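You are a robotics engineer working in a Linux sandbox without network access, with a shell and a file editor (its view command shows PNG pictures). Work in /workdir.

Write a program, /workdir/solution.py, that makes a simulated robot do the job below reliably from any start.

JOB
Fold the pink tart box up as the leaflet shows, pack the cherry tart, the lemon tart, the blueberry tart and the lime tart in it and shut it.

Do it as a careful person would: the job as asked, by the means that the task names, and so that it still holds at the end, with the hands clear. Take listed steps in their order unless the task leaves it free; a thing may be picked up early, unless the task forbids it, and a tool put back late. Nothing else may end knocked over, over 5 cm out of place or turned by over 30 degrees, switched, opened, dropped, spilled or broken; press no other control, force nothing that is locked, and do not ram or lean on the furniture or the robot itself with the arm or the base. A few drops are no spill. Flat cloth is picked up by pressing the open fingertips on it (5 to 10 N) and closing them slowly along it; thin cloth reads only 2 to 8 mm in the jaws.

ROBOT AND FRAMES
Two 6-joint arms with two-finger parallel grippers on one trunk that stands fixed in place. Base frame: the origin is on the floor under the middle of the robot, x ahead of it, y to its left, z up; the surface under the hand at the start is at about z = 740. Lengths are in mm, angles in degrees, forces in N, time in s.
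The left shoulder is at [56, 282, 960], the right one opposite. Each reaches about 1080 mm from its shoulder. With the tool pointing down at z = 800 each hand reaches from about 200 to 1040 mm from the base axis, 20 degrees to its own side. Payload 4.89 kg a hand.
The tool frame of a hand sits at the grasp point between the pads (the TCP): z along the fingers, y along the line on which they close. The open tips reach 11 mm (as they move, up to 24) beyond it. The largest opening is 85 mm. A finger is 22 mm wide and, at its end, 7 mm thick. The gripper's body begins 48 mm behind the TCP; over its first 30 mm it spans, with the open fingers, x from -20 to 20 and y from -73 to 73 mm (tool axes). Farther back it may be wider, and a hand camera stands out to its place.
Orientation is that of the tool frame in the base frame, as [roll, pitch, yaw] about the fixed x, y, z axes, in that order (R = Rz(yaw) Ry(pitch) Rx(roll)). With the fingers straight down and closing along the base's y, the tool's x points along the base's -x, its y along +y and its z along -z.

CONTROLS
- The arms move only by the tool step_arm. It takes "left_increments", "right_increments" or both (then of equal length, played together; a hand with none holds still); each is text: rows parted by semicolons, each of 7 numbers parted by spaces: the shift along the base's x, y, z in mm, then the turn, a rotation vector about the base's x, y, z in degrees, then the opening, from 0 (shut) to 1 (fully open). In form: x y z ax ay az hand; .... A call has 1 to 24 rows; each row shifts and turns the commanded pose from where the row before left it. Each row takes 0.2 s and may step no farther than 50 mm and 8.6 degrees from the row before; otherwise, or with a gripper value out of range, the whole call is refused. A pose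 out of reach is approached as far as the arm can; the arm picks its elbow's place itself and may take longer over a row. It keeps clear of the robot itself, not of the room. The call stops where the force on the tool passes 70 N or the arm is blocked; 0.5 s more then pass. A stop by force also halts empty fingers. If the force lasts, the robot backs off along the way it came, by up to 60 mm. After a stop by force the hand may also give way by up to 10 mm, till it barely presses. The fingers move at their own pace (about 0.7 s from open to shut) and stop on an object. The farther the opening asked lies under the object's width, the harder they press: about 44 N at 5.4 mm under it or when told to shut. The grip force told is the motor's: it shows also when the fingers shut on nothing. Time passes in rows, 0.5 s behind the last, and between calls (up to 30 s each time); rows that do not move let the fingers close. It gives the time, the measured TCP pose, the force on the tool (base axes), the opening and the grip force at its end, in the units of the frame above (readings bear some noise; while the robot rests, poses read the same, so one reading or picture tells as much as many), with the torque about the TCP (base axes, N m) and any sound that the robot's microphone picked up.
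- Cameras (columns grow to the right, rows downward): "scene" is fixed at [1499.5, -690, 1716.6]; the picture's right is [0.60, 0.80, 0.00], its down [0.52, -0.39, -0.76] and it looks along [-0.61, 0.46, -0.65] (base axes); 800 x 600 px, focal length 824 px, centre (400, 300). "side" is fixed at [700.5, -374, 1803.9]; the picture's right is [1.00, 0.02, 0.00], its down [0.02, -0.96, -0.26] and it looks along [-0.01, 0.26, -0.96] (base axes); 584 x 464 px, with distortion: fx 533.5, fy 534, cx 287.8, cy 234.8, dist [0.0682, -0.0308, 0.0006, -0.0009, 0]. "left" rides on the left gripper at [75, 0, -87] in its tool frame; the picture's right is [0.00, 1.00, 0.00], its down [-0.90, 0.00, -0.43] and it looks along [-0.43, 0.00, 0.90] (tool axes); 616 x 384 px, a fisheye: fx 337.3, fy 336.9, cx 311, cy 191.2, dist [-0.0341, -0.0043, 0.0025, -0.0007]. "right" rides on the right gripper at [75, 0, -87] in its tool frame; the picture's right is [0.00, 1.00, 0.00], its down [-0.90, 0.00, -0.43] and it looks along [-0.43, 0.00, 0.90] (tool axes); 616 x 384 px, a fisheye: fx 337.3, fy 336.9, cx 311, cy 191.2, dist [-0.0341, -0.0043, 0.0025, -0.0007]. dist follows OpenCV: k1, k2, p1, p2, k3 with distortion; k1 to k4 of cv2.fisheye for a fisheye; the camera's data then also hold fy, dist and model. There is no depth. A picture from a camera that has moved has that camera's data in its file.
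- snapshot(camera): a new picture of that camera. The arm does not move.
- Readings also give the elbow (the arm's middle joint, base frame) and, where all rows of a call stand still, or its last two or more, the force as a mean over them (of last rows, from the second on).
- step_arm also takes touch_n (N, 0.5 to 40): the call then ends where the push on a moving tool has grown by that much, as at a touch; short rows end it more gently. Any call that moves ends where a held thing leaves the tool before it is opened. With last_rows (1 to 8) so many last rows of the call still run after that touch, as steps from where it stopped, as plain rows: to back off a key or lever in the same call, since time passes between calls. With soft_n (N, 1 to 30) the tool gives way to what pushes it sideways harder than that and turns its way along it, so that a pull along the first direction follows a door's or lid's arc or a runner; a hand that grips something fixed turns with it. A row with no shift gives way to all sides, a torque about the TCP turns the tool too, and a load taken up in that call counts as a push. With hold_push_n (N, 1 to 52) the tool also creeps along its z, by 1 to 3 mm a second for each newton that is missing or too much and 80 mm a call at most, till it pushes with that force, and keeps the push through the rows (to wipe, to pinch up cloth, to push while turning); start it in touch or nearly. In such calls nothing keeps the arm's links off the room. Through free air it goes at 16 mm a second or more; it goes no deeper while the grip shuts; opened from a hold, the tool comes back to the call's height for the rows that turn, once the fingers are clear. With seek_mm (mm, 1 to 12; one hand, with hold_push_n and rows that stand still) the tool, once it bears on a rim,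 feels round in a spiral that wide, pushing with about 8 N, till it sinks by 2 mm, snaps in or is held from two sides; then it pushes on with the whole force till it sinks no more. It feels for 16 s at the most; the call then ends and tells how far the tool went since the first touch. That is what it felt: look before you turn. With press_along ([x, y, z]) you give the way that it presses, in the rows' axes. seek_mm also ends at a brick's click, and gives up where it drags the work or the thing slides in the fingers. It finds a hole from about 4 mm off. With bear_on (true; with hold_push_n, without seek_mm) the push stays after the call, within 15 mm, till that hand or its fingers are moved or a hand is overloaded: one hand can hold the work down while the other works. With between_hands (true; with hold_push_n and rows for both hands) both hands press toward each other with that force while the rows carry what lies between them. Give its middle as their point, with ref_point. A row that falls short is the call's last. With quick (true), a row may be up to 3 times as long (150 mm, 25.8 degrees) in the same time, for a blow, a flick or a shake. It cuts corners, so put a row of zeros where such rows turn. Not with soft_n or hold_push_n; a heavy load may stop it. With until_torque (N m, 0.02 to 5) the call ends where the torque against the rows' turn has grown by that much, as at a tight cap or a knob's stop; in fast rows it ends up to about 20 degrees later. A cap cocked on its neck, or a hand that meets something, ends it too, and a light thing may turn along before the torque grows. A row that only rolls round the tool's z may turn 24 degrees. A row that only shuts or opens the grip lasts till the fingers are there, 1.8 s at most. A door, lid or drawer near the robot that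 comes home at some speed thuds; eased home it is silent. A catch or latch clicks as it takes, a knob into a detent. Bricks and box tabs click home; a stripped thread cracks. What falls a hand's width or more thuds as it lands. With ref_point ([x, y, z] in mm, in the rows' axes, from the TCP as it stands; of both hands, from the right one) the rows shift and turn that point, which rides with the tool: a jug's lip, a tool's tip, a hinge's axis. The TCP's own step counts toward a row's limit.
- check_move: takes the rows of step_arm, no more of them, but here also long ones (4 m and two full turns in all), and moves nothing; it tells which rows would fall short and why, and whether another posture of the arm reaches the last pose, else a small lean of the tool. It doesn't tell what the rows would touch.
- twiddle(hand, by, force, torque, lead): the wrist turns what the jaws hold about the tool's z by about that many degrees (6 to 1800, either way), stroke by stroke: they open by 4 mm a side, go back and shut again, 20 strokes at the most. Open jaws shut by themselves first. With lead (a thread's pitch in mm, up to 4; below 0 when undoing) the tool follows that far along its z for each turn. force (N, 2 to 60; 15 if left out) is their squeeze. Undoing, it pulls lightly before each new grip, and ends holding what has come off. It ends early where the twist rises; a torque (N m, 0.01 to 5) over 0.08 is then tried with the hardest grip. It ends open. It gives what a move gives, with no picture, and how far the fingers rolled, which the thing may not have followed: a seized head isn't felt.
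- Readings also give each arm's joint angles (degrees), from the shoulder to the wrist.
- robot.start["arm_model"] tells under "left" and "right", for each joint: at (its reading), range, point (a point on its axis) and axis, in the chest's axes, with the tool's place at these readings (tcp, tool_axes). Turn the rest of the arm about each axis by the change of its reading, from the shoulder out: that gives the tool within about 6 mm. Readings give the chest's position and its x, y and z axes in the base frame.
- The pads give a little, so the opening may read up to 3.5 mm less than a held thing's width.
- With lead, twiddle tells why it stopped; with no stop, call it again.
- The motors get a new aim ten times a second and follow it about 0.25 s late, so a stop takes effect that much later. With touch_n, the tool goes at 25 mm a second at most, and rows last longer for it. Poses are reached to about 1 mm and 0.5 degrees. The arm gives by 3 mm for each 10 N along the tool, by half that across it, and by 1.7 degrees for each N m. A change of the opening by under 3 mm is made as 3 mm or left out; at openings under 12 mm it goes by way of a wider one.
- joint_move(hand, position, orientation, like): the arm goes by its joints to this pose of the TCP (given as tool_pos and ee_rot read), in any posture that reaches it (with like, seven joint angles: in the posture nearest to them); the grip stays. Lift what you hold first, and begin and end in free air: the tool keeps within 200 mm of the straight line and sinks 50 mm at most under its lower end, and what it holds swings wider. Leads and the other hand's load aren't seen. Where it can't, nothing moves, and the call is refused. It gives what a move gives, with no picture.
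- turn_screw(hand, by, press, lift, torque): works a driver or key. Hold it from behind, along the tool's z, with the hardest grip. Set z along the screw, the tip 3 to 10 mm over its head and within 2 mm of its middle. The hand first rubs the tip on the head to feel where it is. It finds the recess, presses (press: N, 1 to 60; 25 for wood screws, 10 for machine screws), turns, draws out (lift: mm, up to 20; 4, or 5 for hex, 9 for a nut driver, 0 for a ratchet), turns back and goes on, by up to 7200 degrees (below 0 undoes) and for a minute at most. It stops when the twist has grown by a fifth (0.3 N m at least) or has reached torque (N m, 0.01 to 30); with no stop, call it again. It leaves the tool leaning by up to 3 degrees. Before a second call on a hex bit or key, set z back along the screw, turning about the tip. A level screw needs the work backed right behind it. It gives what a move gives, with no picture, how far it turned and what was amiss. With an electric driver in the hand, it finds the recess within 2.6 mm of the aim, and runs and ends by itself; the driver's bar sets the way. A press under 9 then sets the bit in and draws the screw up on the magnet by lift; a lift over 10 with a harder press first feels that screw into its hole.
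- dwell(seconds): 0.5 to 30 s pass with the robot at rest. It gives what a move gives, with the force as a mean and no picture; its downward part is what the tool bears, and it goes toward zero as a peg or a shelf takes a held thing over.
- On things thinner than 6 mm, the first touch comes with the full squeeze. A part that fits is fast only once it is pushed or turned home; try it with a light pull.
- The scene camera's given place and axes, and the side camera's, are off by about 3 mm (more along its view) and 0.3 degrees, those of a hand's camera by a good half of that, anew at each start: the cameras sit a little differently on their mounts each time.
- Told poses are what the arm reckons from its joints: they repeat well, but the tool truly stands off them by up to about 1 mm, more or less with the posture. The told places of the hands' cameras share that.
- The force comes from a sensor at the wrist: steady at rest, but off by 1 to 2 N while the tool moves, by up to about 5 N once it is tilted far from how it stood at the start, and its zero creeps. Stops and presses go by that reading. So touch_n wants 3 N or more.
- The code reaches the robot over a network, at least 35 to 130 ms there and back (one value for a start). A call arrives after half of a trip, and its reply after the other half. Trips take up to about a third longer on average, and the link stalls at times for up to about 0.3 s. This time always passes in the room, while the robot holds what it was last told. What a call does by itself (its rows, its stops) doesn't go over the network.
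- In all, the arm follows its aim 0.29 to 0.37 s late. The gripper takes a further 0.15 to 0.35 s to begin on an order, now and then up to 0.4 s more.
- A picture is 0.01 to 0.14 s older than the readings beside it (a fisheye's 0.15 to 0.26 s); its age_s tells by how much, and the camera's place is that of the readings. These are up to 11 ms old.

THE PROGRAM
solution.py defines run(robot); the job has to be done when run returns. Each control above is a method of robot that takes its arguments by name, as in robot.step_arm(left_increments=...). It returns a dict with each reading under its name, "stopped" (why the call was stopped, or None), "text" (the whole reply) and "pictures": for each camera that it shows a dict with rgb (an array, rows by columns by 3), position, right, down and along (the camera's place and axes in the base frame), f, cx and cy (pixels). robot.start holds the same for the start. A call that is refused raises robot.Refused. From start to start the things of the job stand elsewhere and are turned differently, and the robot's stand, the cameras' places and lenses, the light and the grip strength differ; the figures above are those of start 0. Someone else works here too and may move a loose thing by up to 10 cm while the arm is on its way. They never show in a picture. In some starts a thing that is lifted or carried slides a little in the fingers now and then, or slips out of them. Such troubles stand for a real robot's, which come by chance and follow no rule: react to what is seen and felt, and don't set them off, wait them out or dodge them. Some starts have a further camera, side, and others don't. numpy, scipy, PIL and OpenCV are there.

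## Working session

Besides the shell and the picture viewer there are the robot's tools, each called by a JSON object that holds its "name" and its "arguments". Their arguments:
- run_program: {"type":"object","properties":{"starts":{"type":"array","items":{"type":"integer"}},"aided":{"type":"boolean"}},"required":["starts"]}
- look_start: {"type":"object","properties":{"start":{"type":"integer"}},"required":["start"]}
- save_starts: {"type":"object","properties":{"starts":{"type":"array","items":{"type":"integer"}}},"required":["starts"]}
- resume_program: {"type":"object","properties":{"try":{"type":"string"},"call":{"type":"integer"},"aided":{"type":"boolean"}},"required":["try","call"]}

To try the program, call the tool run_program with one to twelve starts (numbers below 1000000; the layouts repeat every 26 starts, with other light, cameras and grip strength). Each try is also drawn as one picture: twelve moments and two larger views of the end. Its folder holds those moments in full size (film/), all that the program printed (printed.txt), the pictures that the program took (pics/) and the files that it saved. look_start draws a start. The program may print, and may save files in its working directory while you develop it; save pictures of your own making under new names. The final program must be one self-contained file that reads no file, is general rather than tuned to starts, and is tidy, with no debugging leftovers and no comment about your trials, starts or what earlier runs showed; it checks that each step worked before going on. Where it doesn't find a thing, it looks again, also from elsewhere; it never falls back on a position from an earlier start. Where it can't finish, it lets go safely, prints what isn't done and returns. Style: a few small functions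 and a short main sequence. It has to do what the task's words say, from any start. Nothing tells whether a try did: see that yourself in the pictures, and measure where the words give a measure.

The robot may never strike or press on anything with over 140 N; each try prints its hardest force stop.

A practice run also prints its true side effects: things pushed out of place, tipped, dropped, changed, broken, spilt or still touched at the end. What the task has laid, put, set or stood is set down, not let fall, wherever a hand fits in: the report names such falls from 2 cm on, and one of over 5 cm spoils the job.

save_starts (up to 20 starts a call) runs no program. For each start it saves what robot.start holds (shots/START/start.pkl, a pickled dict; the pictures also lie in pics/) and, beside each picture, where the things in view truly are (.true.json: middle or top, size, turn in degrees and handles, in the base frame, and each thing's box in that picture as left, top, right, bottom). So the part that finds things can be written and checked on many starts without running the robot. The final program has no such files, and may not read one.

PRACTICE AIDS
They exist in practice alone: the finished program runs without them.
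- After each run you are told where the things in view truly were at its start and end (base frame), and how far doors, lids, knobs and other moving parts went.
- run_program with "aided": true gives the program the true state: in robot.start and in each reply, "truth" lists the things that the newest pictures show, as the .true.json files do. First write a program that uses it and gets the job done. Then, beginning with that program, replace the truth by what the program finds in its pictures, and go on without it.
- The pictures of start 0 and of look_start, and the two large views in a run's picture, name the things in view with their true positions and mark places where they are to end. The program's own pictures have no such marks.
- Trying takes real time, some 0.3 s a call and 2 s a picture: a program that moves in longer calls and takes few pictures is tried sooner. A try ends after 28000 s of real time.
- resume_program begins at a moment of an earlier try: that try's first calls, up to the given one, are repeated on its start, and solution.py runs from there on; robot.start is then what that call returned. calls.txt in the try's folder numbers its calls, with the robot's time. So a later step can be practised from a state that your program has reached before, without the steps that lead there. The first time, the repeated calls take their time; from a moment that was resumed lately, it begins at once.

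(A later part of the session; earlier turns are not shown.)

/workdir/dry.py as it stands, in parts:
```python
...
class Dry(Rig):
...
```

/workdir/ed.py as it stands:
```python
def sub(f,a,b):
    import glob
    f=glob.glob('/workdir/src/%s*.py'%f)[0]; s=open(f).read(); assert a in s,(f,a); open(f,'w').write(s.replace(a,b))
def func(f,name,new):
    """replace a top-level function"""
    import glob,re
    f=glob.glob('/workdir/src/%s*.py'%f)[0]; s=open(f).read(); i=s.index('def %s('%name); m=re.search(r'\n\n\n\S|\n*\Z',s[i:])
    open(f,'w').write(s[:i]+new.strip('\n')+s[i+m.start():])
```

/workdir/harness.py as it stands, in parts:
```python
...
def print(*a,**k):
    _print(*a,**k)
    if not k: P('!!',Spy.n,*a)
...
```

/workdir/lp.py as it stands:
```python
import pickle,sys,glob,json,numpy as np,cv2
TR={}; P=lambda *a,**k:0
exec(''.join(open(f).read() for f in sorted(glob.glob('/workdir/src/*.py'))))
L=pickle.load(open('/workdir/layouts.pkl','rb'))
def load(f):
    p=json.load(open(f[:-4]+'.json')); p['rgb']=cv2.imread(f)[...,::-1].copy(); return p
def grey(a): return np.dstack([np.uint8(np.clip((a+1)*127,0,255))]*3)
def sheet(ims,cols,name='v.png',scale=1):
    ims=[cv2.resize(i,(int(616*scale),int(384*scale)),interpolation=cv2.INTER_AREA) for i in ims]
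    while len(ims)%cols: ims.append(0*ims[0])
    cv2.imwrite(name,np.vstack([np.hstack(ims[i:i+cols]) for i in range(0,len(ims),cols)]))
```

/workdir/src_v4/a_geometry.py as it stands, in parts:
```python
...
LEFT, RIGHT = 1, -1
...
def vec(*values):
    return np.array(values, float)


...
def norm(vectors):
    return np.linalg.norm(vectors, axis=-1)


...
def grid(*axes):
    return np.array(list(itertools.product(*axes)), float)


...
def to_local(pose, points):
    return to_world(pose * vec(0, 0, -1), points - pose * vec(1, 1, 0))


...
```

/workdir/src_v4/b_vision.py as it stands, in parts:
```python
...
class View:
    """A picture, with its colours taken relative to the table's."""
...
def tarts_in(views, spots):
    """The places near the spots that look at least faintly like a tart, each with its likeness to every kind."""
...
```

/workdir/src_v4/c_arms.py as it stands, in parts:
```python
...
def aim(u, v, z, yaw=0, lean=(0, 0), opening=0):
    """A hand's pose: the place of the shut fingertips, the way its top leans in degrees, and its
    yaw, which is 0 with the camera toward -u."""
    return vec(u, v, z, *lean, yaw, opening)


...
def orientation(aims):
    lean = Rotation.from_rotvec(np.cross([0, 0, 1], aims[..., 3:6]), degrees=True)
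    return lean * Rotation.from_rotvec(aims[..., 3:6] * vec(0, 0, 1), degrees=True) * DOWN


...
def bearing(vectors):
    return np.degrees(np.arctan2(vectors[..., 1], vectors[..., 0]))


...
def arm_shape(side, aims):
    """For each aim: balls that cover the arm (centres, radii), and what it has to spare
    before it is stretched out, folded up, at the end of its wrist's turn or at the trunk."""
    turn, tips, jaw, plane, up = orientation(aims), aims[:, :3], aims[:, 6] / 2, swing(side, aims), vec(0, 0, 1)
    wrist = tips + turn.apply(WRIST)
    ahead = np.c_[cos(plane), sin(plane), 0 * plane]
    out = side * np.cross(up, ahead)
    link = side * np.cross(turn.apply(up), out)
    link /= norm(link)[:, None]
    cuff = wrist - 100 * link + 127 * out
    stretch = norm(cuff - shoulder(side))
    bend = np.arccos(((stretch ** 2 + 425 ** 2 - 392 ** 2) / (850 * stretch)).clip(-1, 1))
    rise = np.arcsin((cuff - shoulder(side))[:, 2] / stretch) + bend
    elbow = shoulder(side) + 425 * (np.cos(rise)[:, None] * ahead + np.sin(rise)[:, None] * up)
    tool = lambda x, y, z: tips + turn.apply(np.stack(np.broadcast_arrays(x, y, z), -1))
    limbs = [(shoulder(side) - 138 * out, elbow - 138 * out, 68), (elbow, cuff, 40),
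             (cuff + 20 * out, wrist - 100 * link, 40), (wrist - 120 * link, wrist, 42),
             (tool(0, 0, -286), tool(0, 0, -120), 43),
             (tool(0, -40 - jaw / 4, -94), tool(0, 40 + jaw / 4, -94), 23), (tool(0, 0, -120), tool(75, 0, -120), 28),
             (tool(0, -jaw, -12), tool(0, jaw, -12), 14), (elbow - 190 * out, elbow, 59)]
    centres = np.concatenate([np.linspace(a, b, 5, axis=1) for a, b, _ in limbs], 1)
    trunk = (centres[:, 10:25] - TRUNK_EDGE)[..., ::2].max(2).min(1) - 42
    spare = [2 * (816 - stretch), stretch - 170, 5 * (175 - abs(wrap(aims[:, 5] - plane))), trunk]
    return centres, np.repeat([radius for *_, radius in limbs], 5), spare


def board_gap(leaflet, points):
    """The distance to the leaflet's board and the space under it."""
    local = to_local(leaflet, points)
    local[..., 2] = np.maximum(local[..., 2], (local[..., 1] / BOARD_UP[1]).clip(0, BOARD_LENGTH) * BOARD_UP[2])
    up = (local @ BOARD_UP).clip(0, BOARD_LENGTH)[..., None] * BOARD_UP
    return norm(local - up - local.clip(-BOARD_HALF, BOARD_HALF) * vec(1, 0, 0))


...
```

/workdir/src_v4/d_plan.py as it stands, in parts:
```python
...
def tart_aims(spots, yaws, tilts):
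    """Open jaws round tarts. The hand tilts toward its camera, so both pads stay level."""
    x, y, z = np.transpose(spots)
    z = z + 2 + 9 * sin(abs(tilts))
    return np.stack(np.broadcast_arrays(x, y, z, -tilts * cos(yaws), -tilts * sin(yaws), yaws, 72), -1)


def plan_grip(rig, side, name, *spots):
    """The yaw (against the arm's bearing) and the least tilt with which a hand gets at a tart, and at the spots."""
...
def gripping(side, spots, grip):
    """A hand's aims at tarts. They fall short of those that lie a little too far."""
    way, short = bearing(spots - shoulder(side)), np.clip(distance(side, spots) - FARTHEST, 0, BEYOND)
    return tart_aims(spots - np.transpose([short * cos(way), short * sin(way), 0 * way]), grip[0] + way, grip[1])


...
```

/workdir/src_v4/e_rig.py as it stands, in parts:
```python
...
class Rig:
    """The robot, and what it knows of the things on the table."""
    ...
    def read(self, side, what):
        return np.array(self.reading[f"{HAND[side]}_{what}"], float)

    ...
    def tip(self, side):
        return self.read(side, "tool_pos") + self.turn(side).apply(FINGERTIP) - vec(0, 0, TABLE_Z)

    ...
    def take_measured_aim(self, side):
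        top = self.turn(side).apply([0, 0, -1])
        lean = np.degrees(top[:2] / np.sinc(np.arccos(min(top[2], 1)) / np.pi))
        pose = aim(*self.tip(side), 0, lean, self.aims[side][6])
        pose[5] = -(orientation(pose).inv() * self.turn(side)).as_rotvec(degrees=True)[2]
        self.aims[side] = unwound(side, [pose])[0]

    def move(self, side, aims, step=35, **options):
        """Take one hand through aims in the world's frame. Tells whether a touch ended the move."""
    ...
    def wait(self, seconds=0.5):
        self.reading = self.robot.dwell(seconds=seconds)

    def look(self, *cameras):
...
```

View /workdir/ends_108.png

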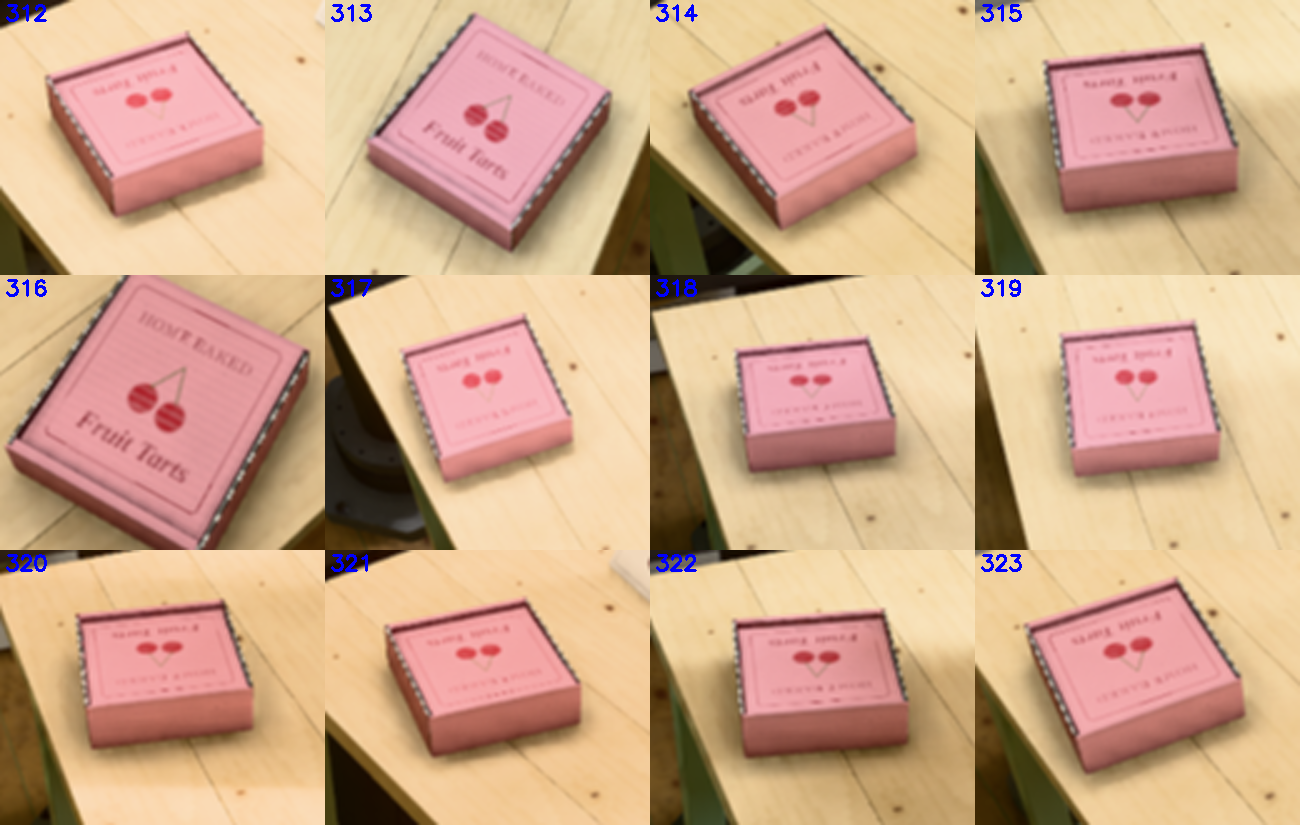

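```bash
cd /workdir; cat > seq.py <<'E'
import sys,numpy as np
L=[l.split() for l in open('runs/%s/calls.txt'%sys.argv[1])]
t=np.array([float(l[1]) for l in L]); dt=np.diff(t,prepend=0)
a,b=int(sys.argv[2]),int(sys.argv[3])
print(' '.join(('[%s]'%l[0] if l[3]=='snapshot' else '%s%.1f'%('' if l[3]=='step_arm' else 'd',x)) for l,x in list(zip(L,dt))[a:b]))
E
python3 seq.py 108_start313 100 190; echo; python3 seq.py 108_start317 0 760
```

```text
d1.1 [102] 3.1 1.9 d1.0 [106] 1.6 1.9 1.9 d1.1 [111] 2.4 d1.1 [114] 3.1 1.9 1.7 1.6 1.5 d2.5 1.4 1.3 1.3 2.8 2.3 1.1 2.0 1.5 d1.1 [130] 2.1 5.6 2.5 d1.1 [135] 2.4 d1.1 [138] 2.4 1.8 1.7 1.4 1.3 d2.5 1.4 1.3 1.3 5.6 1.9 2.3 2.0 1.5 d1.1 [154] 3.6 d1.0 [157] 3.8 2.6 6.4 d1.1 [162] 2.1 2.0 1.9 2.1 4.4 2.7 3.1 2.4 3.7 2.5 6.5 0.9 2.4 d1.0 [177] 2.6 d1.1 [180] 3.9 2.5 5.6 d1.1 [185] 2.3 2.3 4.3 3.5 2.9

2.8 3.5 d1.0 [4] [5] [6] 2.7 4.0 d1.0 [10] 3.0 d1.0 [13] 5.4 d1.0 [16] 17.3 0.9 d1.0 [20] [21] 3.9 5.2 5.7 3.0 2.5 4.3 1.8 d1.0 [30] [31] 4.7 5.8 2.1 d1.1 [36] 2.5 d1.1 [39] 1.3 1.7 1.8 1.5 1.5 1.4 1.3 2.9 2.4 1.9 1.4 5.5 2.3 3.6 d1.0 [55] [56] 5.5 5.3 5.8 3.1 2.5 2.8 1.7 d1.0 [65] [66] 7.1 d1.0 [69] 2.4 d1.0 [72] 1.9 1.8 1.7 1.7 1.8 1.3 1.3 4.9 2.4 1.9 1.6 d1.0 [85] 2.1 2.8 d1.0 [89] 2.5 d1.0 [92] 2.0 1.8 1.7 1.3 1.8 1.3 1.3 2.6 2.3 1.7 1.6 d1.0 [105] 2.0 5.1 d1.1 [109] 2.4 d1.0 [112] 1.7 1.8 1.9 1.7 1.6 1.3 1.3 5.6 5.5 4.1 2.4 1.9 1.5 d1.1 [127] 2.2 5.5 3.0 d1.0 [132] 2.5 d1.1 [135] 2.4 1.8 1.8 1.7 1.5 1.4 1.3 2.0 2.3 1.9 1.4 d1.0 [148] 2.2 5.6 2.1 d1.0 [153] 2.4 d1.0 [156] 2.0 1.8 1.8 1.3 1.7 1.4 1.3 5.5 3.5 2.4 1.9 1.4 d1.0 [170] 2.2 2.9 d1.0 [174] 2.4 d1.0 [177] 2.1 1.8 1.8 1.7 1.7 1.4 1.3 1.5 2.4 1.7 1.5 d1.1 [190] 4.0 d1.1 [193] 5.0 d1.1 [196] 2.4 d1.0 [199] 2.0 1.8 1.8 1.7 1.7 1.4 1.3 1.3 2.4 1.7 1.6 d1.0 [212] 2.0 1.9 d1.1 [216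] 2.4 d1.0 [219] 2.1 1.8 1.7 1.6 1.7 1.3 1.4 1.3 2.3 1.8 1.5 d1.1 [232] 2.1 1.9 d1.1 [236] 2.3 d1.1 [239] 2.2 1.8 1.7 1.5 1.8 1.3 1.3 1.4 2.3 2.0 1.5 d1.0 [252] 3.6 5.4 2.5 d1.0 [257] 3.0 1.9 2.1 2.1 4.3 2.8 4.3 2.7 3.2 2.3 3.7 3.5 5.0 2.5 d1.0 [273] 2.4 d1.1 [276] 5.0 d1.1 [279] 2.4 d1.0 [282] 2.3 1.9 d1.1 [286] 1.8 2.3 d1.0 [290] 2.4 d1.0 [293] 2.2 1.8 1.7 1.8 1.7 1.3 1.4 2.7 2.3 1.7 1.6 d1.0 [306] 2.2 1.9 d1.0 [310] 2.5 d1.0 [313] 1.9 1.8 1.7 1.4 1.7 1.4 1.3 1.3 2.4 1.9 1.5 d1.1 [326] 2.1 2.0 d1.0 [330] 2.4 d1.0 [333] 2.1 1.8 1.7 1.8 1.5 1.3 1.4 1.3 2.3 2.0 1.5 d1.0 [346] 3.6 1.9 d1.1 5.5 0.9 1.8 1.3 4.6 d1.0 [356] 6.5 1.9 d1.0 [360] 6.5 1.9 d1.1 [364] 4.5 d1.0 [367] 1.7 2.2 d1.0 [371] 2.3 d1.1 [374] 2.1 1.8 1.7 1.6 1.7 1.3 1.4 5.5 2.3 1.8 1.5 d1.1 [387] 3.8 d1.1 [390] 3.7 2.5 5.4 d1.0 [395] 3.1 1.9 1.9 2.1 4.3 2.8 3.1 2.3 3.8 2.5 5.6 1.2 2.5 d1.1 [410] 2.9 d1.1 [413] 4.2 2.5 5.4 d1.0 [418] 2.1 2.4 4.3 2.5 3.0 4.3 2.6 2.5 2.9 2.6 1.3 5.6 1.1 2.3 d1.1 [434] 2.5 d1.1 [437] 3.4 5.7 1.3 2.5 d1.1 [443] 3.0 2.3 4.3 2.6 2.9 4.4 2.5 2.7 3.1 1.3 2.5 5.6 0.9 5.5 3.3 d1.1 [460] 6.2 1.9 d1.0 [464] 3.5 5.5 2.3 2.5 d1.1 [470] 3.1 4.3 2.2 1.8 2.1 3.1 2.0 5.5 3.3 4.6 1.9 4.4 1.5 2.5 3.8 3.7 1.8 1.1 2.1 3.8 1.7 1.1 3.8 2.5 3.1 4.4 1.3 1.5 1.2 1.1 1.1 1.2 1.1 2.0 1.5 1.1 1.2 2.5 3.1 1.4 3.4 5.6 0.9 3.0 d1.0 [516] 3.5 5.5 1.3 2.6 d1.0 [522] 2.9 1.9 2.7 2.4 4.3 2.7 3.2 2.9 4.5 2.4 4.3 2.5 3.5 5.6 0.9 2.1 d1.1 [540] 2.7 d1.0 [543] 4.4 2.6 6.4 d1.1 [548] 1.8 1.9 2.1 2.2 4.3 2.8 4.3 2.7 3.2 2.9 4.5 2.4 4.3 2.6 3.4 5.6 0.9 1.1 2.8 d1.0 [569] 2.7 d1.1 [572] 3.7 5.5 1.3 2.6 d1.0 [578] 2.7 4.4 2.0 2.2 4.3 2.7 3.2 1.3 2.9 4.2 3.5 5.5 0.9 3.0 d1.0 [594] 2.6 d1.1 [597] 3.7 5.5 1.4 2.5 d1.0 [603] 1.8 4.7 6.1 4.8 2.5 5.5 1.0 4.3 d1.1 [613] 2.6 d1.0 [616] 2.6 d1.0 [619] 4.6 d1.1 [622] 2.4 d1.0 [625]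 1.3 1.8 1.7 1.8 1.7 1.3 1.4 5.5 2.1 2.4 1.7 1.6 3.3 d1.0 [640] 2.6 d1.0 [643] 2.7 d1.0 [646] 5.0 d1.1 [649] 2.4 d1.0 [652] 1.3 1.8 1.8 1.5 1.7 1.4 1.3 5.5 4.0 2.3 1.7 1.6 5.5 1.1 d1.1 [668] 2.8 d1.1 [671] 2.7 d1.1 [674] 5.7 d1.0 [677] 2.4 d1.1 [680] 1.4 1.8 1.8 1.7 1.7 1.4 1.3 5.5 2.2 2.3 1.7 1.6 3.3 d1.1 [695] 2.7 d1.1 [698] 2.7 d1.1 [701] 4.6 d1.0 [704] 2.3 d1.1 [707] 1.4 1.8 1.7 1.8 1.5 1.3 1.3 5.6 0.9 2.4 1.5 1.5 3.4 d1.0 [722] 2.7 d1.0 [725] 6.0 0.9 4.8 d1.0 [730] 4.0 4.0 5.5 1.0 1.7 3.7 1.7 1.6 2.1 2.3 1.6 2.9 1.2 4.7 2.7 d1.1 [747] 5.1
```

```bash
cd /workdir && cat > t36.py <<'E'
from lp import *
d='runs/%s/pics/'%sys.argv[1]; a,b=int(sys.argv[2]),int(sys.argv[3])
for f in sorted(glob.glob(d+'*right.png')):
    n=int(f.split('/')[-1][:3])
    if a<=n<=b:
        p=load(f); R=np.array([p['right'],p['down'],p['along']]).T; Rt=np.array([[0,1,0],[-.9,0,-.43],[-.43,0,.9]]).T
        T=R@np.linalg.inv(Rt); tip=np.array(p['position'])+T@vec(-75,0,111)-vec(0,0,740)
        found=tarts_in([View(p)],tip*vec(1,1,0)+grid(*[range(-160,160,5)]*2,[0]))
        print(n,tip.round(),'tilt %d'%np.degrees(np.arccos(min(1,-T[2,2]/norm(T[:,2])))),'yaw %d'%bearing(-T[:,0]),*['%s(%d,%d)%.1f'%(max(k,key=k.get)[:3],*pl[:2],max(k.values())) for pl,k in found])
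E
python3 t36.py 108_start317 66 390
```

```text
72 [ 410. -518.  361.] tilt 22 yaw 59
85 [ 410. -518.  361.] tilt 22 yaw 59
89 [384.  13. 102.] tilt 0 yaw 53 che(381,9)1.6 che(229,31)0.4
92 [382.  12.  29.] tilt 0 yaw 53 che(380,10)1.7 lem(233,36)0.6 lem(484,-110)0.5 che(412,-111)0.5
107 [478. 257. 100.] tilt 0 yaw 58 che(474,256)1.6
112 [304. 208. 102.] tilt 0 yaw 68 lem(297,203)1.7
115 [297. 206.  29.] tilt 0 yaw 79 lem(297,204)1.4
130 [368. 256. 100.] tilt 0 yaw 75 lem(364,254)1.8 che(474,256)1.5 che(230,208)0.4 lem(231,348)0.3 lem(230,269)0.3
135 [983. -13. 107.] tilt 24 yaw 23 blu(991,-16)1.6 lim(964,143)0.7 che(976,-111)0.4
138 [993. -16.  33.] tilt 24 yaw 23 blu(992,-15)1.5 che(963,123)0.5 che(1131,-131)0.4 lem(963,-110)0.4 blu(1141,18)0.3 lem(1138,-176)0.3
155 [335. 339. 101.] tilt 25 yaw 69 blu(333,338)1.7 che(475,257)1.5 lem(225,336)0.5 blu(367,305)0.4 blu(485,458)0.4 blu(433,288)0.3 blu(362,376)0.3
161 [966. 150. 108.] tilt 52 yaw -137 lim(969,145)1.6
164 [969. 145.  34.] tilt 51 yaw -143 lim(968,145)1.3
179 [928. 113.  98.] tilt 52 yaw -143 lim(930,112)1.4
184 [932. 115. 109.] tilt 35 yaw 31 lim(929,118)1.5
188 [930. 119.  34.] tilt 34 yaw 31 lim(931,121)1.3
203 [439. 175. 101.] tilt 35 yaw 57 blu(334,333)1.6 lim(433,169)1.4 lem(366,253)1.4 che(474,250)1.2 che(370,303)0.6
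207 [435. 172. 102.] tilt 0 yaw 57 lim(433,169)1.8 che(474,255)1.7 lem(365,254)1.4 blu(335,329)1.1
211 [434. 172.  29.] tilt 0 yaw 57 che(475,254)1.4 lim(432,169)1.3 lem(364,253)0.7
225 [448. 176. 100.] tilt 0 yaw 57 lim(447,175)1.8 che(476,254)1.7 lem(366,253)1.6 blu(335,333)1.4
228 [766. 110. 190.] tilt 0 yaw 111
231 [447. 179. 103.] tilt 0 yaw 56 lim(447,176)1.8 blu(335,336)1.6 lem(366,254)1.6 che(475,255)1.6
234 [448. 179.  28.] tilt 0 yaw 56 lem(367,253)1.5 che(476,254)1.5 lim(445,176)1.4 blu(332,333)0.6
248 [447. 177. 100.] tilt 0 yaw 56 lim(445,175)1.8 che(474,255)1.7 lem(365,254)1.6 blu(333,334)1.5
253 [447. 179. 102.] tilt 0 yaw 56 lim(445,175)1.8 lem(365,253)1.6 che(474,254)1.6 blu(334,335)1.6
256 [446. 178.  28.] tilt 0 yaw 56 che(476,254)1.5 lim(444,176)1.4 lem(366,253)1.3 blu(332,335)0.6
270 [448. 176. 100.] tilt 0 yaw 56 lim(446,175)1.7 che(475,254)1.6 lem(365,253)1.6 blu(334,334)1.4
274 [446. 178. 103.] tilt 0 yaw 61 lim(445,176)1.8 che(476,254)1.7 blu(335,335)1.6 lem(366,254)1.5 blu(494,175)0.3
277 [447. 178.  28.] tilt 0 yaw 57 che(476,254)1.5 lim(444,173)1.4 lem(365,253)1.3 blu(332,334)0.5
291 [448. 177. 100.] tilt 0 yaw 57 lim(446,175)1.7 che(475,255)1.6 lem(366,253)1.6 blu(335,334)1.5
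296 [748.  15. 141.] tilt 0 yaw 111 lem(658,-115)0.3
314 [763. 111. 190.] tilt 0 yaw 111
317 [766. 111. 190.] tilt 0 yaw 112
320 [447. 178. 102.] tilt 0 yaw 56 lim(446,175)1.7 che(475,255)1.6 lem(366,253)1.6 blu(334,335)1.6 blu(493,174)0.3
324 [446. 178.  28.] tilt 0 yaw 57 che(476,254)1.4 lem(365,253)1.3 lim(355,144)0.6 blu(332,333)0.4 blu(432,233)0.3
328 [446. 178. 102.] tilt 0 yaw 57 che(474,255)1.7 lem(365,254)1.6 blu(334,336)1.6 lim(355,144)1.2 blu(370,302)0.3
332 [355. 147. 102.] tilt 0 yaw 61 lim(352,144)1.8 lem(364,254)1.6 che(474,255)1.5 blu(368,303)0.5
335 [351. 147.  29.] tilt 0 yaw 62 lim(351,144)1.5 lim(363,253)1.1 che(231,131)0.7 lem(230,203)0.4
349 [448. 176. 100.] tilt 0 yaw 56 lim(446,174)1.8 che(474,255)1.7 lem(366,254)1.6 blu(335,334)1.5
353 [447. 178. 102.] tilt 0 yaw 57 lim(446,175)1.8 lem(365,254)1.6 blu(334,335)1.6 che(473,254)1.5
356 [447. 177.  28.] tilt 0 yaw 57 che(476,255)1.4 lim(445,175)1.4 lem(366,254)1.3 blu(331,334)0.5
370 [448. 176. 100.] tilt 0 yaw 56 lim(445,175)1.7 che(474,255)1.7 lem(365,254)1.6 blu(333,334)1.4 blu(370,302)0.3
374 [447. 178. 103.] tilt 0 yaw 56 lim(446,175)1.8 lem(365,253)1.6 che(475,255)1.6 blu(334,335)1.5
377 [447. 178.  28.] tilt 0 yaw 57 lim(445,175)1.4 che(476,254)1.4 lem(366,253)1.4 blu(333,334)0.5
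```

```bash
cd /workdir && python3 seq.py 108_start313 0 104; ls runs/108_start313/pics/*.png | head -30 | xargs -n1 basename | tr '\n' ' '; python3 t36.py 108_start313 76 160; head -30 runs/108_start313/calls.txt | tr '\n' ';'; cat runs/108_start313/printed.txt; wc -l runs/108_start313/calls.txt
```

```text
3.2 3.7 d1.1 [4] [5] [6] 2.8 3.3 d1.1 [10] 2.9 d1.1 [13] 5.4 d1.0 [16] 17.1 d1.0 [19] 3.4 5.5 1.2 2.5 d1.1 [25] 2.8 2.0 1.8 2.2 4.3 2.8 3.1 2.3 3.8 2.5 5.5 3.5 d1.0 [39] 2.6 d1.1 [42] 5.9 3.1 d1.0 3.2 2.3 1.3 5.5 d1.1 [51] 6.3 1.9 d1.1 [55] 6.3 1.9 d1.1 [59] 5.5 d1.1 [62] 2.3 d1.1 [65] 2.5 1.7 1.8 1.7 1.6 d2.6 1.3 1.4 1.3 5.5 5.6 1.1 2.3 1.7 1.6 d1.1 [82] 2.0 5.6 2.5 d1.1 [87] 2.2 d1.1 [90] 3.4 1.7 d1.1 [94] 1.6 1.8 1.9 d1.1 [99] 2.3 d1.1 [102] 3.1 1.9
000_left.png 000_right.png 000_scene.png 000_side.png 005_scene.png 006_left.png 007_right.png 012_right.png 016_right.png 020_right.png 024_right.png 031_right.png 051_right.png 055_right.png 067_right.png 072_right.png 077_right.png 081_right.png 084_right.png 104_right.png 110_right.png 114_right.png 118_right.png 124_right.png 127_right.png 132_right.png 137_right.png 140_right.png 158_right.png 164_right.png 77 [ 587. -163.  190.] tilt 0 yaw 77 che(652,-265)0.5 che(716,-292)0.3
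81 [1048. -115.  109.] tilt 34 yaw 17 lim(1051,-115)1.4 lem(1043,-261)0.6 che(1181,-26)0.5
84 [1050. -115.   35.] tilt 34 yaw 17 lim(1052,-112)1.4 che(1197,-35)0.9 che(1114,-248)0.7 che(1067,-248)0.6 che(1199,-248)0.4 blu(1104,-33)0.3
104 [427. 132. 101.] tilt 35 yaw 56 lim(428,131)1.4 che(315,158)1.1
110 [971. 154. 108.] tilt 52 yaw -137 blu(965,154)1.6
114 [966. 154.  33.] tilt 52 yaw -142 blu(964,154)1.2
118 [967. 153.  20.] tilt 52 yaw -142 blu(964,154)1.2
124 [966. 154. 107.] tilt 52 yaw -142 blu(965,154)1.6
127 [967. 154.  33.] tilt 51 yaw -142 blu(963,154)1.2
132 [966. 154.  16.] tilt 52 yaw -142 blu(964,153)1.1
137 [966. 154. 107.] tilt 52 yaw -142 blu(965,154)1.5
140 [967. 153.  34.] tilt 52 yaw -143 blu(964,154)1.3
158 [937.  91.  98.] tilt 52 yaw -144 blu(936,93)1.6
1 3.2 s step_arm;2 6.9 s step_arm;3 8.0 s dwell;4 8.1 s snapshot;5 8.2 s snapshot;6 8.3 s snapshot;7 11.1 s step_arm;8 14.4 s step_arm;9 15.5 s dwell;10 15.6 s snapshot;11 18.5 s step_arm;12 19.6 s dwell;13 19.7 s snapshot;14 25.1 s step_arm;15 26.1 s dwell;16 26.2 s snapshot;17 43.3 s step_arm;18 44.3 s dwell;19 44.4 s snapshot;20 47.8 s step_arm;21 53.3 s step_arm;22 54.5 s step_arm;23 57.0 s step_arm;24 58.1 s dwell;25 58.2 s snapshot;26 61.0 s step_arm;27 63.0 s step_arm;28 64.8 s step_arm;29 67.0 s step_arm;30 71.3 s step_arm;stage_tarts: a finger came down on something at the blueberry tart
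stage_tarts: a finger came down on something at the blueberry tart
521 runs/108_start313/calls.txt
```

```bash
cd /workdir && cat > t37.py <<'E'
from lp import *
d='runs/108_start313/pics/'
sheet([cv2.imread(d+'%03d_right.png'%n) for n in (114,118,132,140)],2)
tb,b,l,T=L[1]; print(l)
for z in (20,16,9):
    a=tart_aims(vec(966,154,0)[None],-142,-52); a[:,2]=z
    c,r,sp=arm_shape(RIGHT,a); print(z,(board_gap(l,c)-r)[0].reshape(-1,5).min(1).round(),np.round(sp).ravel(),(c[0,:,2]-r).reshape(-1,5).min(1).round())
E
python3 t37.py
```

```text
[689.18003288 164.08577282  -4.90625   ]
20 [335. 251. 150. 145.  48.  16.  63.  21. 308.] [ 34. 629.  55. 504.] [152.  66.  66.  49.  51.  55.  66.  13. 186.]
16 [333. 249. 148. 143.  46.  14.  61.  21. 306.] [ 33. 629.  55. 504.] [152.  62.  62.  45.  47.  51.  62.   9. 183.]
9 [330. 247. 144. 140.  42.  11.  57.  21. 303.] [ 31. 630.  55. 504.] [152.  55.  55.  38.  40.  44.  55.   2. 177.]
```

View /workdir/v.png

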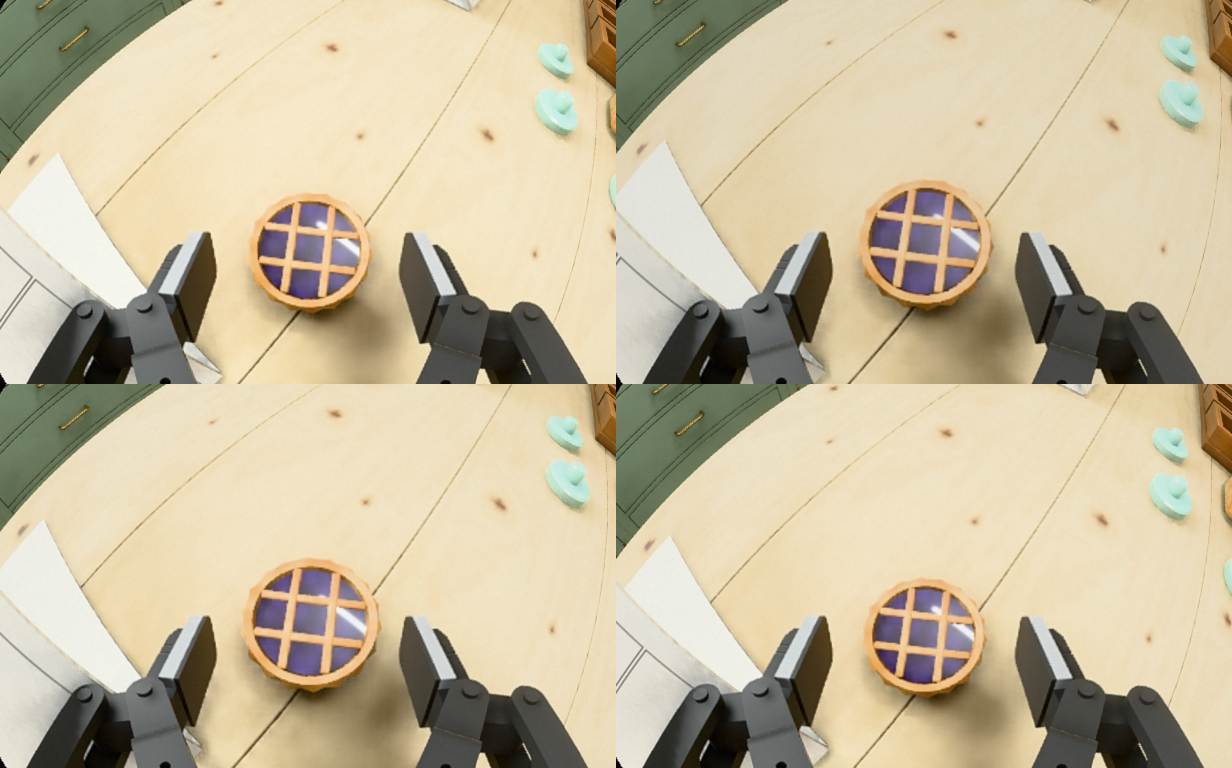

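```bash
cd /workdir && cat B && cat > x.py <<'E'
def dev(robot):
    rig=Rig(robot); VERB[0]=0
    rig.aims[RIGHT][6]=72; rig.wait(); rig.take_measured_aim(RIGHT)
    a=rig.aims[RIGHT].copy(); P(a)
    a[:2]=964.5,153.5
    rig.look('scene'); P(TR.get('box leaflet',{}).get('centre'))
    for z in (35,28,24,21,19,17,15,13,11,9):
        a[2]=z; rig.move(RIGHT,[a]*4); P(z,rig.tip(RIGHT),rig.read(RIGHT,'contact_force'),rig.read(RIGHT,'moment'))
    rig.look('scene'); P(TR.get('box leaflet',{}).get('centre'))
    for k in range(6):
        rig.move(RIGHT,[a+aim(0,0,26)]); idle=rig.read(RIGHT,'contact_force')
        t=rig.move(RIGHT,[a],6,touch_n=3); P(t,rig.tip(RIGHT),idle,rig.read(RIGHT,'contact_force'),(rig.reading['stopped'] or '')[:200])
E
./B x.py
```

```text
#!/bin/bash
cd /workdir; cat src/*.py harness.py $1 > solution.py; python3 -m py_compile solution.py
```

{"name": "resume_program", "arguments": {"try": "108_start313", "call": 90, "aided": true}}

```text
start 313: the program ran to its end; ended at 238 s after 27 calls; force stops 0; side effects: box leaflet is still touched; picture: runs/109_start313/film.png
truly, at the start (base frame, mm): pink tart box middle [567.0, -3.0, 741.0], turned -97.0 degrees; cherry tart middle [314.0, 158.0, 750.0], turned 75.0 degrees; pink tart box inside top [568.0, -4.0, 743.0], turned -97.0 degrees; lemon tart middle [271.0, -53.0, 750.0], turned 168.0 degrees; blueberry tart middle [968.0, 156.0, 750.0], turned -60.0 degrees; lime tart middle [1049.0, -115.0, 750.0], turned -170.0 degrees; box leaflet middle [695.0, 262.0, 873.0], turned -4.0 degrees; pink tart box right back ear middle [664.0, -124.0, 741.0], turned to 0.0 degrees (shut 90.0, open 0.0); pink tart box right lid wing middle [775.0, -128.0, 741.0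], turned to 0.0 degrees (shut 90.0, open 0.0); pink tart box left front ear middle [469.0, 117.0, 741.0], turned to -0.0 degrees (shut 90.0, open 0.0); pink tart box left side middle [580.0, 103.0, 741.0], turned to -0.0 degrees (shut 90.0, open 0.0); pink tart box right side middle [553.0, -110.0, 741.0], turned to -0.0 degrees (shut 90.0, open 0.0); pink tart box left back ear middle [691.0, 89.0, 741.0], turned to 0.0 degrees (shut 90.0, open 0.0); pink tart box lid middle [784.0, -31.0, 741.0], turned to 0.0 degrees (shut 90.0, open 0.0); pink tart box back wall middle [678.0, -18.0, 741.0], turned to -0.0 degrees (shut 90.0, open 0.0); pink tart box front wall middle [455.0, 11.0, 741.0], turned to -0.0 degrees (shut 90.0, open 0.0)
truly, at the end (base frame, mm): pink tart box middle [524.0, -102.0, 742.0], turned -102.0 degrees; cherry tart middle [314.0, 158.0, 750.0], turned 75.0 degrees; pink tart box inside top [526.0, -103.0, 743.0], turned -102.0 degrees; lemon tart middle [271.0, -53.0, 750.0], turned 168.0 degrees; blueberry tart middle [968.0, 156.0, 750.0], turned -60.0 degrees; lime tart middle [428.0, 131.0, 750.0], turned -132.0 degrees; glass pickle weight middle [1170.0, 65.0, 752.0], turned 0.0 degrees; glass pickle weight middle [1145.0, -25.0, 752.0], turned 0.0 degrees; pink tart box left lid wing middle [761.0, -52.0, 742.0], turned to 0.0 degrees (shut 90.0, open 0.0); box leaflet middle [694.0, 265.0, 873.0], turned -3.0 degrees; glass pickle weight middle [1250.0, 75.0, 752.0], turned 0.0 degrees; pickled cabbage jar middle [1145.0, -120.0, 789.0], turned 0.0 degrees; pink tart box lid flap middle [839.0, -167.0, 742.0], turned to 0.0 degrees (shut 90.0, open 0.0); pickled carrot jar middle [1235.0, -25.0, 789.0], turned 0.0 degrees; pink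 tart box left back ear middle [655.0, -20.0, 742.0], turned to 0.1 degrees (shut 90.0, open 0.0); pink tart box lid middle [739.0, -146.0, 741.0], turned to 0.0 degrees (shut 90.0, open 0.0)
truly, parts that move: pink tart box right back ear turns from 90 (shut) to 0 (open) degrees: 0 at the start, -19.6 to 0 on the way, -6.6 at the end; pink tart box right lid wing turns from 90 (shut) to 0 (open) degrees: 0 at the start, 0 to 0 on the way, 0 at the end; pink tart box left front ear turns from 90 (shut) to 0 (open) degrees: -0 at the start, -0 to -0 on the way, 0 at the end; pink tart box left side turns from 90 (shut) to 0 (open) degrees: -0 at the start, -0 to -0 on the way, 0 at the end; pink tart box right side turns from 90 (shut) to 0 (open) degrees: -0 at the start, -0 to 144 on the way, 74.6 at the end; pink tart box left back ear turns from 90 (shut) to 0 (open) degrees: 0 at the start, 0 to 0.1 on the way, 0.1 at the end; pink tart box lid turns from 90 (shut) to 0 (open) degrees: 0 at the start, 0 to 0 on the way, 0 at the end; pink tart box back wall turns from 90 (shut) to 0 (open) degrees: -0 at the start, -0 to -0 on the way, -0 at the end
```

```bash
cd /workdir && ./L
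```

```text
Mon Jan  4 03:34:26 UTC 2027
/workdir/runs/109_start313
(967 155.3 34.46 -41.41 -31.61 -142.8 72)
(695 262 873)
35 (965 153.5 35.26) (-1.4 -0.3 -1.2) (0.13 -0.17 -0.09)
28 (964.8 153.4 28.16) (-0.7 -0.3 -1) (0.11 -0.09 -0.03)
24 (965 153.5 24.46) (-1.2 -0.7 -0.5) (0.11 -0.1 -0.03)
21 (965 153.4 21.36) (-0.9 -0.9 -0.6) (0.12 -0.08 0.01)
19 (964.6 153.3 20.12) (-1 -2.4 1.1) (0.24 0 0.1)
17 (964.4 152.6 18.43) (-1.2 -2.6 3.1) (0.25 0.13 0.11)
15 (964.7 153.3 15.52) (-0.7 -2.6 0.9) (0.28 -0.01 0.08)
13 (964.3 153.2 14.93) (-1.1 -2.7 1.7) (0.32 0.01 0.1)
11 (964.5 153.1 12.13) (-1.1 -1.9 1.8) (0.2 0.05 0.04)
9 (964.5 152.9 10.23) (-0.9 -1.8 2.2) (0.19 0.09 0.05)
(694 265 873)
True (964.9 153.7 10.06) (-0.9 0.2 -1.5) (-1.4 -0.1 -1.3) stopped in row 5 (right hand): the force on the tool changed by as much as was asked; the commanded pose now lies on the row's line, as far along as the
False (964.6 153.7 9.66) (-0.6 -0.7 -0.9) (-1.2 -0.8 -0.3) 
False (964.2 153.5 9.36) (-1.6 -0.6 -1.4) (-1.7 -1.1 0.3) 
False (964.5 153.5 9.82) (-1.2 -0.7 -1) (-0.6 -0.4 0.1) 
True (964 153.8 10.62) (-1.5 -0.7 -1.2) (-0.9 -0.6 -0.8) stopped in row 5 (right hand): the force on the tool changed by as much as was asked; the commanded pose now lies on the row's line, as far along as the 
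False (965 153.4 9.39) (-0.9 -0.2 -1.6) (-1.5 0.2 -0.3) 
calls 27
```

```bash
cd /workdir; cat > t37.py <<'E'
from lp import *
l=vec(688.3,165.7,-4)
a=tart_aims(vec(964.6,153.4,0)[None],-142.8,-52); a[:,2]=21
turn=orientation(a)
for z in (-30,-40,-50,-60,-72,-85,-100):
    print(z,[ (x,[round(float(board_gap(l,a[:,:3]+turn.apply([x,s*y,z]))[0])) for y in (50,60,70,75)]) for x in (-18,0,18) for s in (-1,)])
print(to_local(l,a[:,:3]+turn.apply([0,-70,-60])), L[1][2])
E
python3 t37.py; python3 - <<'E'
import json,glob
for f in glob.glob('/workdir/shots/1/pics/*scene.true.json'):
    for t in json.load(open(f)) if isinstance(json.load(open(f)),list) else json.load(open(f)).get('things',[]):
        if 'leaflet' in t['name']: print(t)
E
```

```text
-30 [(-18, [7, 1, 0, 0]), (0, [16, 9, 3, 0]), (18, [24, 18, 11, 8])]
-40 [(-18, [2, 0, 0, 0]), (0, [10, 3, 0, 0]), (18, [18, 12, 5, 2])]
-50 [(-18, [9, 2, 0, 0]), (0, [10, 3, 0, 0]), (18, [16, 7, 0, 0])]
-60 [(-18, [16, 10, 3, 0]), (0, [17, 10, 4, 1]), (18, [19, 11, 5, 1])]
-72 [(-18, [25, 19, 12, 9]), (0, [26, 19, 13, 10]), (18, [27, 20, 14, 10])]
-85 [(-18, [35, 29, 22, 19]), (0, [36, 29, 23, 20]), (18, [37, 30, 23, 20])]
-100 [(-18, [47, 40, 33, 30]), (0, [47, 41, 34, 31]), (18, [48, 41, 35, 32])]
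[[194.80202714  28.52945683  57.93968852]] [689.18003288 164.08577282  -4.90625   ]
{'name': 'box leaflet', 'centre': [695.0, 262.0, 873.0], 'size': [420.0, 193.0, 265.0], 'yaw': -4.0, 'tilt': 0, 'foot_top_z': [740.0, 1005.0], 'box': [469, 109, 692, 378]}
```

```bash
cd /workdir && cat > t38.py <<'E'
import dry,sys
from dry import *
def one(n):
    tb,b,l,T=L[n]; rig=Dry(R); rig.table,rig.box,rig.leaflet,rig.tarts=tb,b.copy(),l,dict(T); out={}
    for name in ('blueberry','lime'):
        try:
            g=plan_grip(rig,RIGHT,name); a=gripping(RIGHT,T[name][None],g); c,r,sp=arm_shape(RIGHT,a)
            out[n,name]=(tuple(g),round((board_gap(l,c)-r).min()),round(np.min(sp)))
        except Failed: out[n,name]=(None,)
    return out
if __name__=='__main__':
    res={}
    for o in Pool(2).map(one,range(126)): res.update(o)
    pickle.dump(res,open(sys.argv[1],'wb'))
E
OMP_NUM_THREADS=1 python3 t38.py g0.pkl; python3 - <<'E'
import sys; sys.path.insert(0,'/workdir')
from ed import *
sub('c',"""             (tool(0, -jaw, -12), tool(0, jaw, -12), 14), (elbow - 190 * out, elbow, 59)]""","""             (tool(0, -jaw, -12), tool(0, jaw, -12), 14), (tool(0, -jaw - 8, -50), tool(0, jaw + 8, -50), 18),
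             (elbow - 190 * out, elbow, 59)]""")
E
OMP_NUM_THREADS=1 python3 t38.py g1.pkl; python3 - <<'E'
import pickle
a,b=(pickle.load(open('/workdir/g%d.pkl'%i,'rb')) for i in (0,1))
for k in a:
    if a[k][0]!=b[k][0] or a[k][0] and b[k][1]<20: print(k,a[k],b[k])
print([k for k in a if a[k][0] is None])
E
```

```text
(1, 'blueberry') ((np.float64(-165.0), np.float64(-52.0)), 20, 17) (None,)
(17, 'lime') ((np.float64(160.0), np.float64(-45.0)), 61, 39) ((np.float64(-5.0), np.float64(35.0)), 65, 20)
(25, 'lime') ((np.float64(-175.0), np.float64(-52.0)), 12, 8) ((np.float64(-175.0), np.float64(-52.0)), 12, 8)
(29, 'blueberry') ((np.float64(-155.0), np.float64(-45.0)), 39, 41) ((np.float64(-150.0), np.float64(-45.0)), 29, 29)
(33, 'blueberry') ((np.float64(-180.0), np.float64(-52.0)), 7, 8) ((np.float64(-180.0), np.float64(-52.0)), 7, 8)
(34, 'lime') ((np.float64(-160.0), np.float64(-45.0)), 28, 35) ((np.float64(-150.0), np.float64(-45.0)), 16, 13)
(40, 'blueberry') ((np.float64(0.0), np.float64(35.0)), 138, 61) ((np.float64(5.0), np.float64(35.0)), 140, 61)
(44, 'blueberry') ((np.float64(-165.0), np.float64(-45.0)), 311, 51) ((np.float64(160.0), np.float64(-45.0)), 278, 33)
(45, 'blueberry') ((np.float64(35.0), np.float64(35.0)), 19, 48) ((np.float64(-130.0), np.float64(-45.0)), 12, 27)
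(47, 'lime') ((np.float64(-15.0), np.float64(35.0)), 102, 63) ((np.float64(20.0), np.float64(35.0)), 118, 62)
(51, 'blueberry') ((np.float64(30.0), np.float64(25.0)), 204, 38) ((np.float64(-40.0), np.float64(35.0)), 165, 54)
(56, 'blueberry') ((np.float64(-160.0), np.float64(-45.0)), 230, 40) ((np.float64(0.0), np.float64(35.0)), 215, 13)
(57, 'blueberry') ((np.float64(-5.0), np.float64(35.0)), 20, 25) ((np.float64(10.0), np.float64(35.0)), 15, 24)
(60, 'blueberry') ((np.float64(20.0), np.float64(35.0)), 122, 35) ((np.float64(-15.0), np.float64(35.0)), 80, 36)
(62, 'lime') ((np.float64(70.0), np.float64(15.0)), 31, 50) ((np.float64(75.0), np.float64(15.0)), 32, 38)
(63, 'blueberry') ((np.float64(10.0), np.float64(15.0)), 31, 59) ((np.float64(-25.0), np.float64(15.0)), 32, 47)
(69, 'blueberry') ((np.float64(-20.0), np.float64(35.0)), 264, 62) ((np.float64(0.0), np.float64(25.0)), 279, 21)
(72, 'blueberry') ((np.float64(-155.0), np.float64(-45.0)), 226, 38) ((np.float64(0.0), np.float64(35.0)), 204, 22)
(83, 'blueberry') ((np.float64(15.0), np.float64(25.0)), 13, 46) ((np.float64(35.0), np.float64(25.0)), 8, 15)
(83, 'lime') ((np.float64(155.0), np.float64(-45.0)), 57, 31) ((np.float64(10.0), np.float64(35.0)), 81, 25)
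(86, 'lime') ((np.float64(-165.0), np.float64(-45.0)), 159, 36) ((np.float64(160.0), np.float64(-52.0)), 127, 31)
(97, 'blueberry') ((np.float64(-175.0), np.float64(-52.0)), 16, 8) ((np.float64(-175.0), np.float64(-52.0)), 16, 8)
(98, 'blueberry') ((np.float64(-175.0), np.float64(-52.0)), 31, 8) ((np.float64(-175.0), np.float64(-52.0)), 14, 8)
(99, 'lime') ((np.float64(-155.0), np.float64(-45.0)), 123, 36) ((np.float64(10.0), np.float64(35.0)), 115, 17)
(100, 'lime') ((np.float64(35.0), np.float64(35.0)), 239, 36) ((np.float64(-30.0), np.float64(35.0)), 183, 39)
(104, 'blueberry') ((np.float64(45.0), np.float64(25.0)), 19, 19) ((np.float64(-120.0), np.float64(-45.0)), 19, 26)
(111, 'lime') ((np.float64(35.0), np.float64(35.0)), 36, 48) ((np.float64(40.0), np.float64(35.0)), 24, 33)
(123, 'lime') ((np.float64(-165.0), np.float64(-52.0)), 197, 27) ((np.float64(-175.0), np.float64(-45.0)), 190, 19)
[(0, 'blueberry'), (5, 'lime'), (27, 'lime'), (28, 'blueberry'), (31, 'blueberry'), (46, 'blueberry'), (50, 'blueberry'), (50, 'lime'), (58, 'blueberry'), (66, 'lime'), (68, 'blueberry'), (70, 'lime'), (71, 'lime'), (73, 'lime'), (78, 'lime'), (87, 'blueberry'), (88, 'lime'), (89, 'blueberry'), (96, 'blueberry'), (102, 'lime'), (103, 'blueberry'), (109, 'blueberry'), (112, 'lime'), (114, 'blueberry'), (119, 'lime'), (122, 'blueberry'), (124, 'blueberry')]
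```

```bash
cd /workdir && cat > t39.py <<'E'
from lp import *
tb,b,l,T=L[1]; l=vec(688.3,165.7,-4)
for t in (vec(968,156,0),vec(964.5,153.5,0)):
  for tilt in (-45,-52,35):
    for yaw in (range(-180,-149,5) if tilt<0 else range(0,31,10)):
        a=gripping(RIGHT,t[None],(yaw,tilt)); c,r,sp=arm_shape(RIGHT,a); g=(board_gap(l,c)-r)[0].reshape(-1,5).min(1)
        print(t[0],tilt,yaw,'body %d tip %d link %d'%(g[5],g[7],g[8]),np.round(sp).ravel()[[0,2]])
E
python3 t39.py
```

```text
968.0 -45 -180 body 5 tip 27 link -2 [ 9. 18.]
968.0 -45 -175 body 11 tip 25 link -3 [ 9. 49.]
968.0 -45 -170 body 17 tip 23 link -1 [ 7. 79.]
968.0 -45 -165 body 24 tip 22 link 0 [  1. 109.]
968.0 -45 -160 body 30 tip 21 link 4 [ -6. 138.]
968.0 -45 -155 body 35 tip 20 link 7 [-16. 168.]
968.0 -45 -150 body 41 tip 19 link 12 [-28. 196.]
968.0 -52 -180 body 5 tip 26 link -6 [26. 20.]
968.0 -52 -175 body 12 tip 24 link -5 [26. 51.]
968.0 -52 -170 body 18 tip 23 link -3 [23. 81.]
968.0 -52 -165 body 25 tip 21 link 0 [ 17. 112.]
968.0 -52 -160 body 31 tip 20 link 3 [  9. 142.]
968.0 -52 -155 body 37 tip 19 link 7 [ -2. 172.]
968.0 -52 -150 body 43 tip 18 link 12 [-15. 201.]
968.0 35 0 body 3 tip 28 link 2 [-33. 833.]
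968.0 35 10 body 14 tip 24 link 1 [-35. 775.]
968.0 35 20 body 25 tip 21 link 4 [-46. 718.]
968.0 35 30 body 36 tip 19 link 10 [-66. 661.]
964.5 -45 -180 body 7 tip 24 link -5 [18. 19.]
964.5 -45 -175 body 14 tip 22 link -5 [18. 49.]
964.5 -45 -170 body 20 tip 20 link -2 [15. 79.]
964.5 -45 -165 body 26 tip 18 link 0 [ 10. 109.]
964.5 -45 -160 body 32 tip 17 link 4 [  2. 139.]
964.5 -45 -155 body 38 tip 16 link 8 [ -7. 168.]
964.5 -45 -150 body 43 tip 15 link 12 [-20. 197.]
964.5 -52 -180 body 7 tip 23 link -8 [34. 20.]
964.5 -52 -175 body 14 tip 21 link -7 [34. 51.]
964.5 -52 -170 body 21 tip 19 link -3 [31. 82.]
964.5 -52 -165 body 27 tip 18 link 0 [ 26. 112.]
964.5 -52 -160 body 33 tip 17 link 4 [ 17. 142.]
964.5 -52 -155 body 40 tip 16 link 8 [  7. 172.]
964.5 -52 -150 body 45 tip 15 link 13 [ -6. 202.]
964.5 35 0 body 5 tip 25 link 0 [-24. 833.]
964.5 35 10 body 17 tip 21 link 0 [-27. 775.]
964.5 35 20 body 27 tip 18 link 4 [-38. 717.]
964.5 35 30 body 38 tip 16 link 11 [-57. 661.]
```

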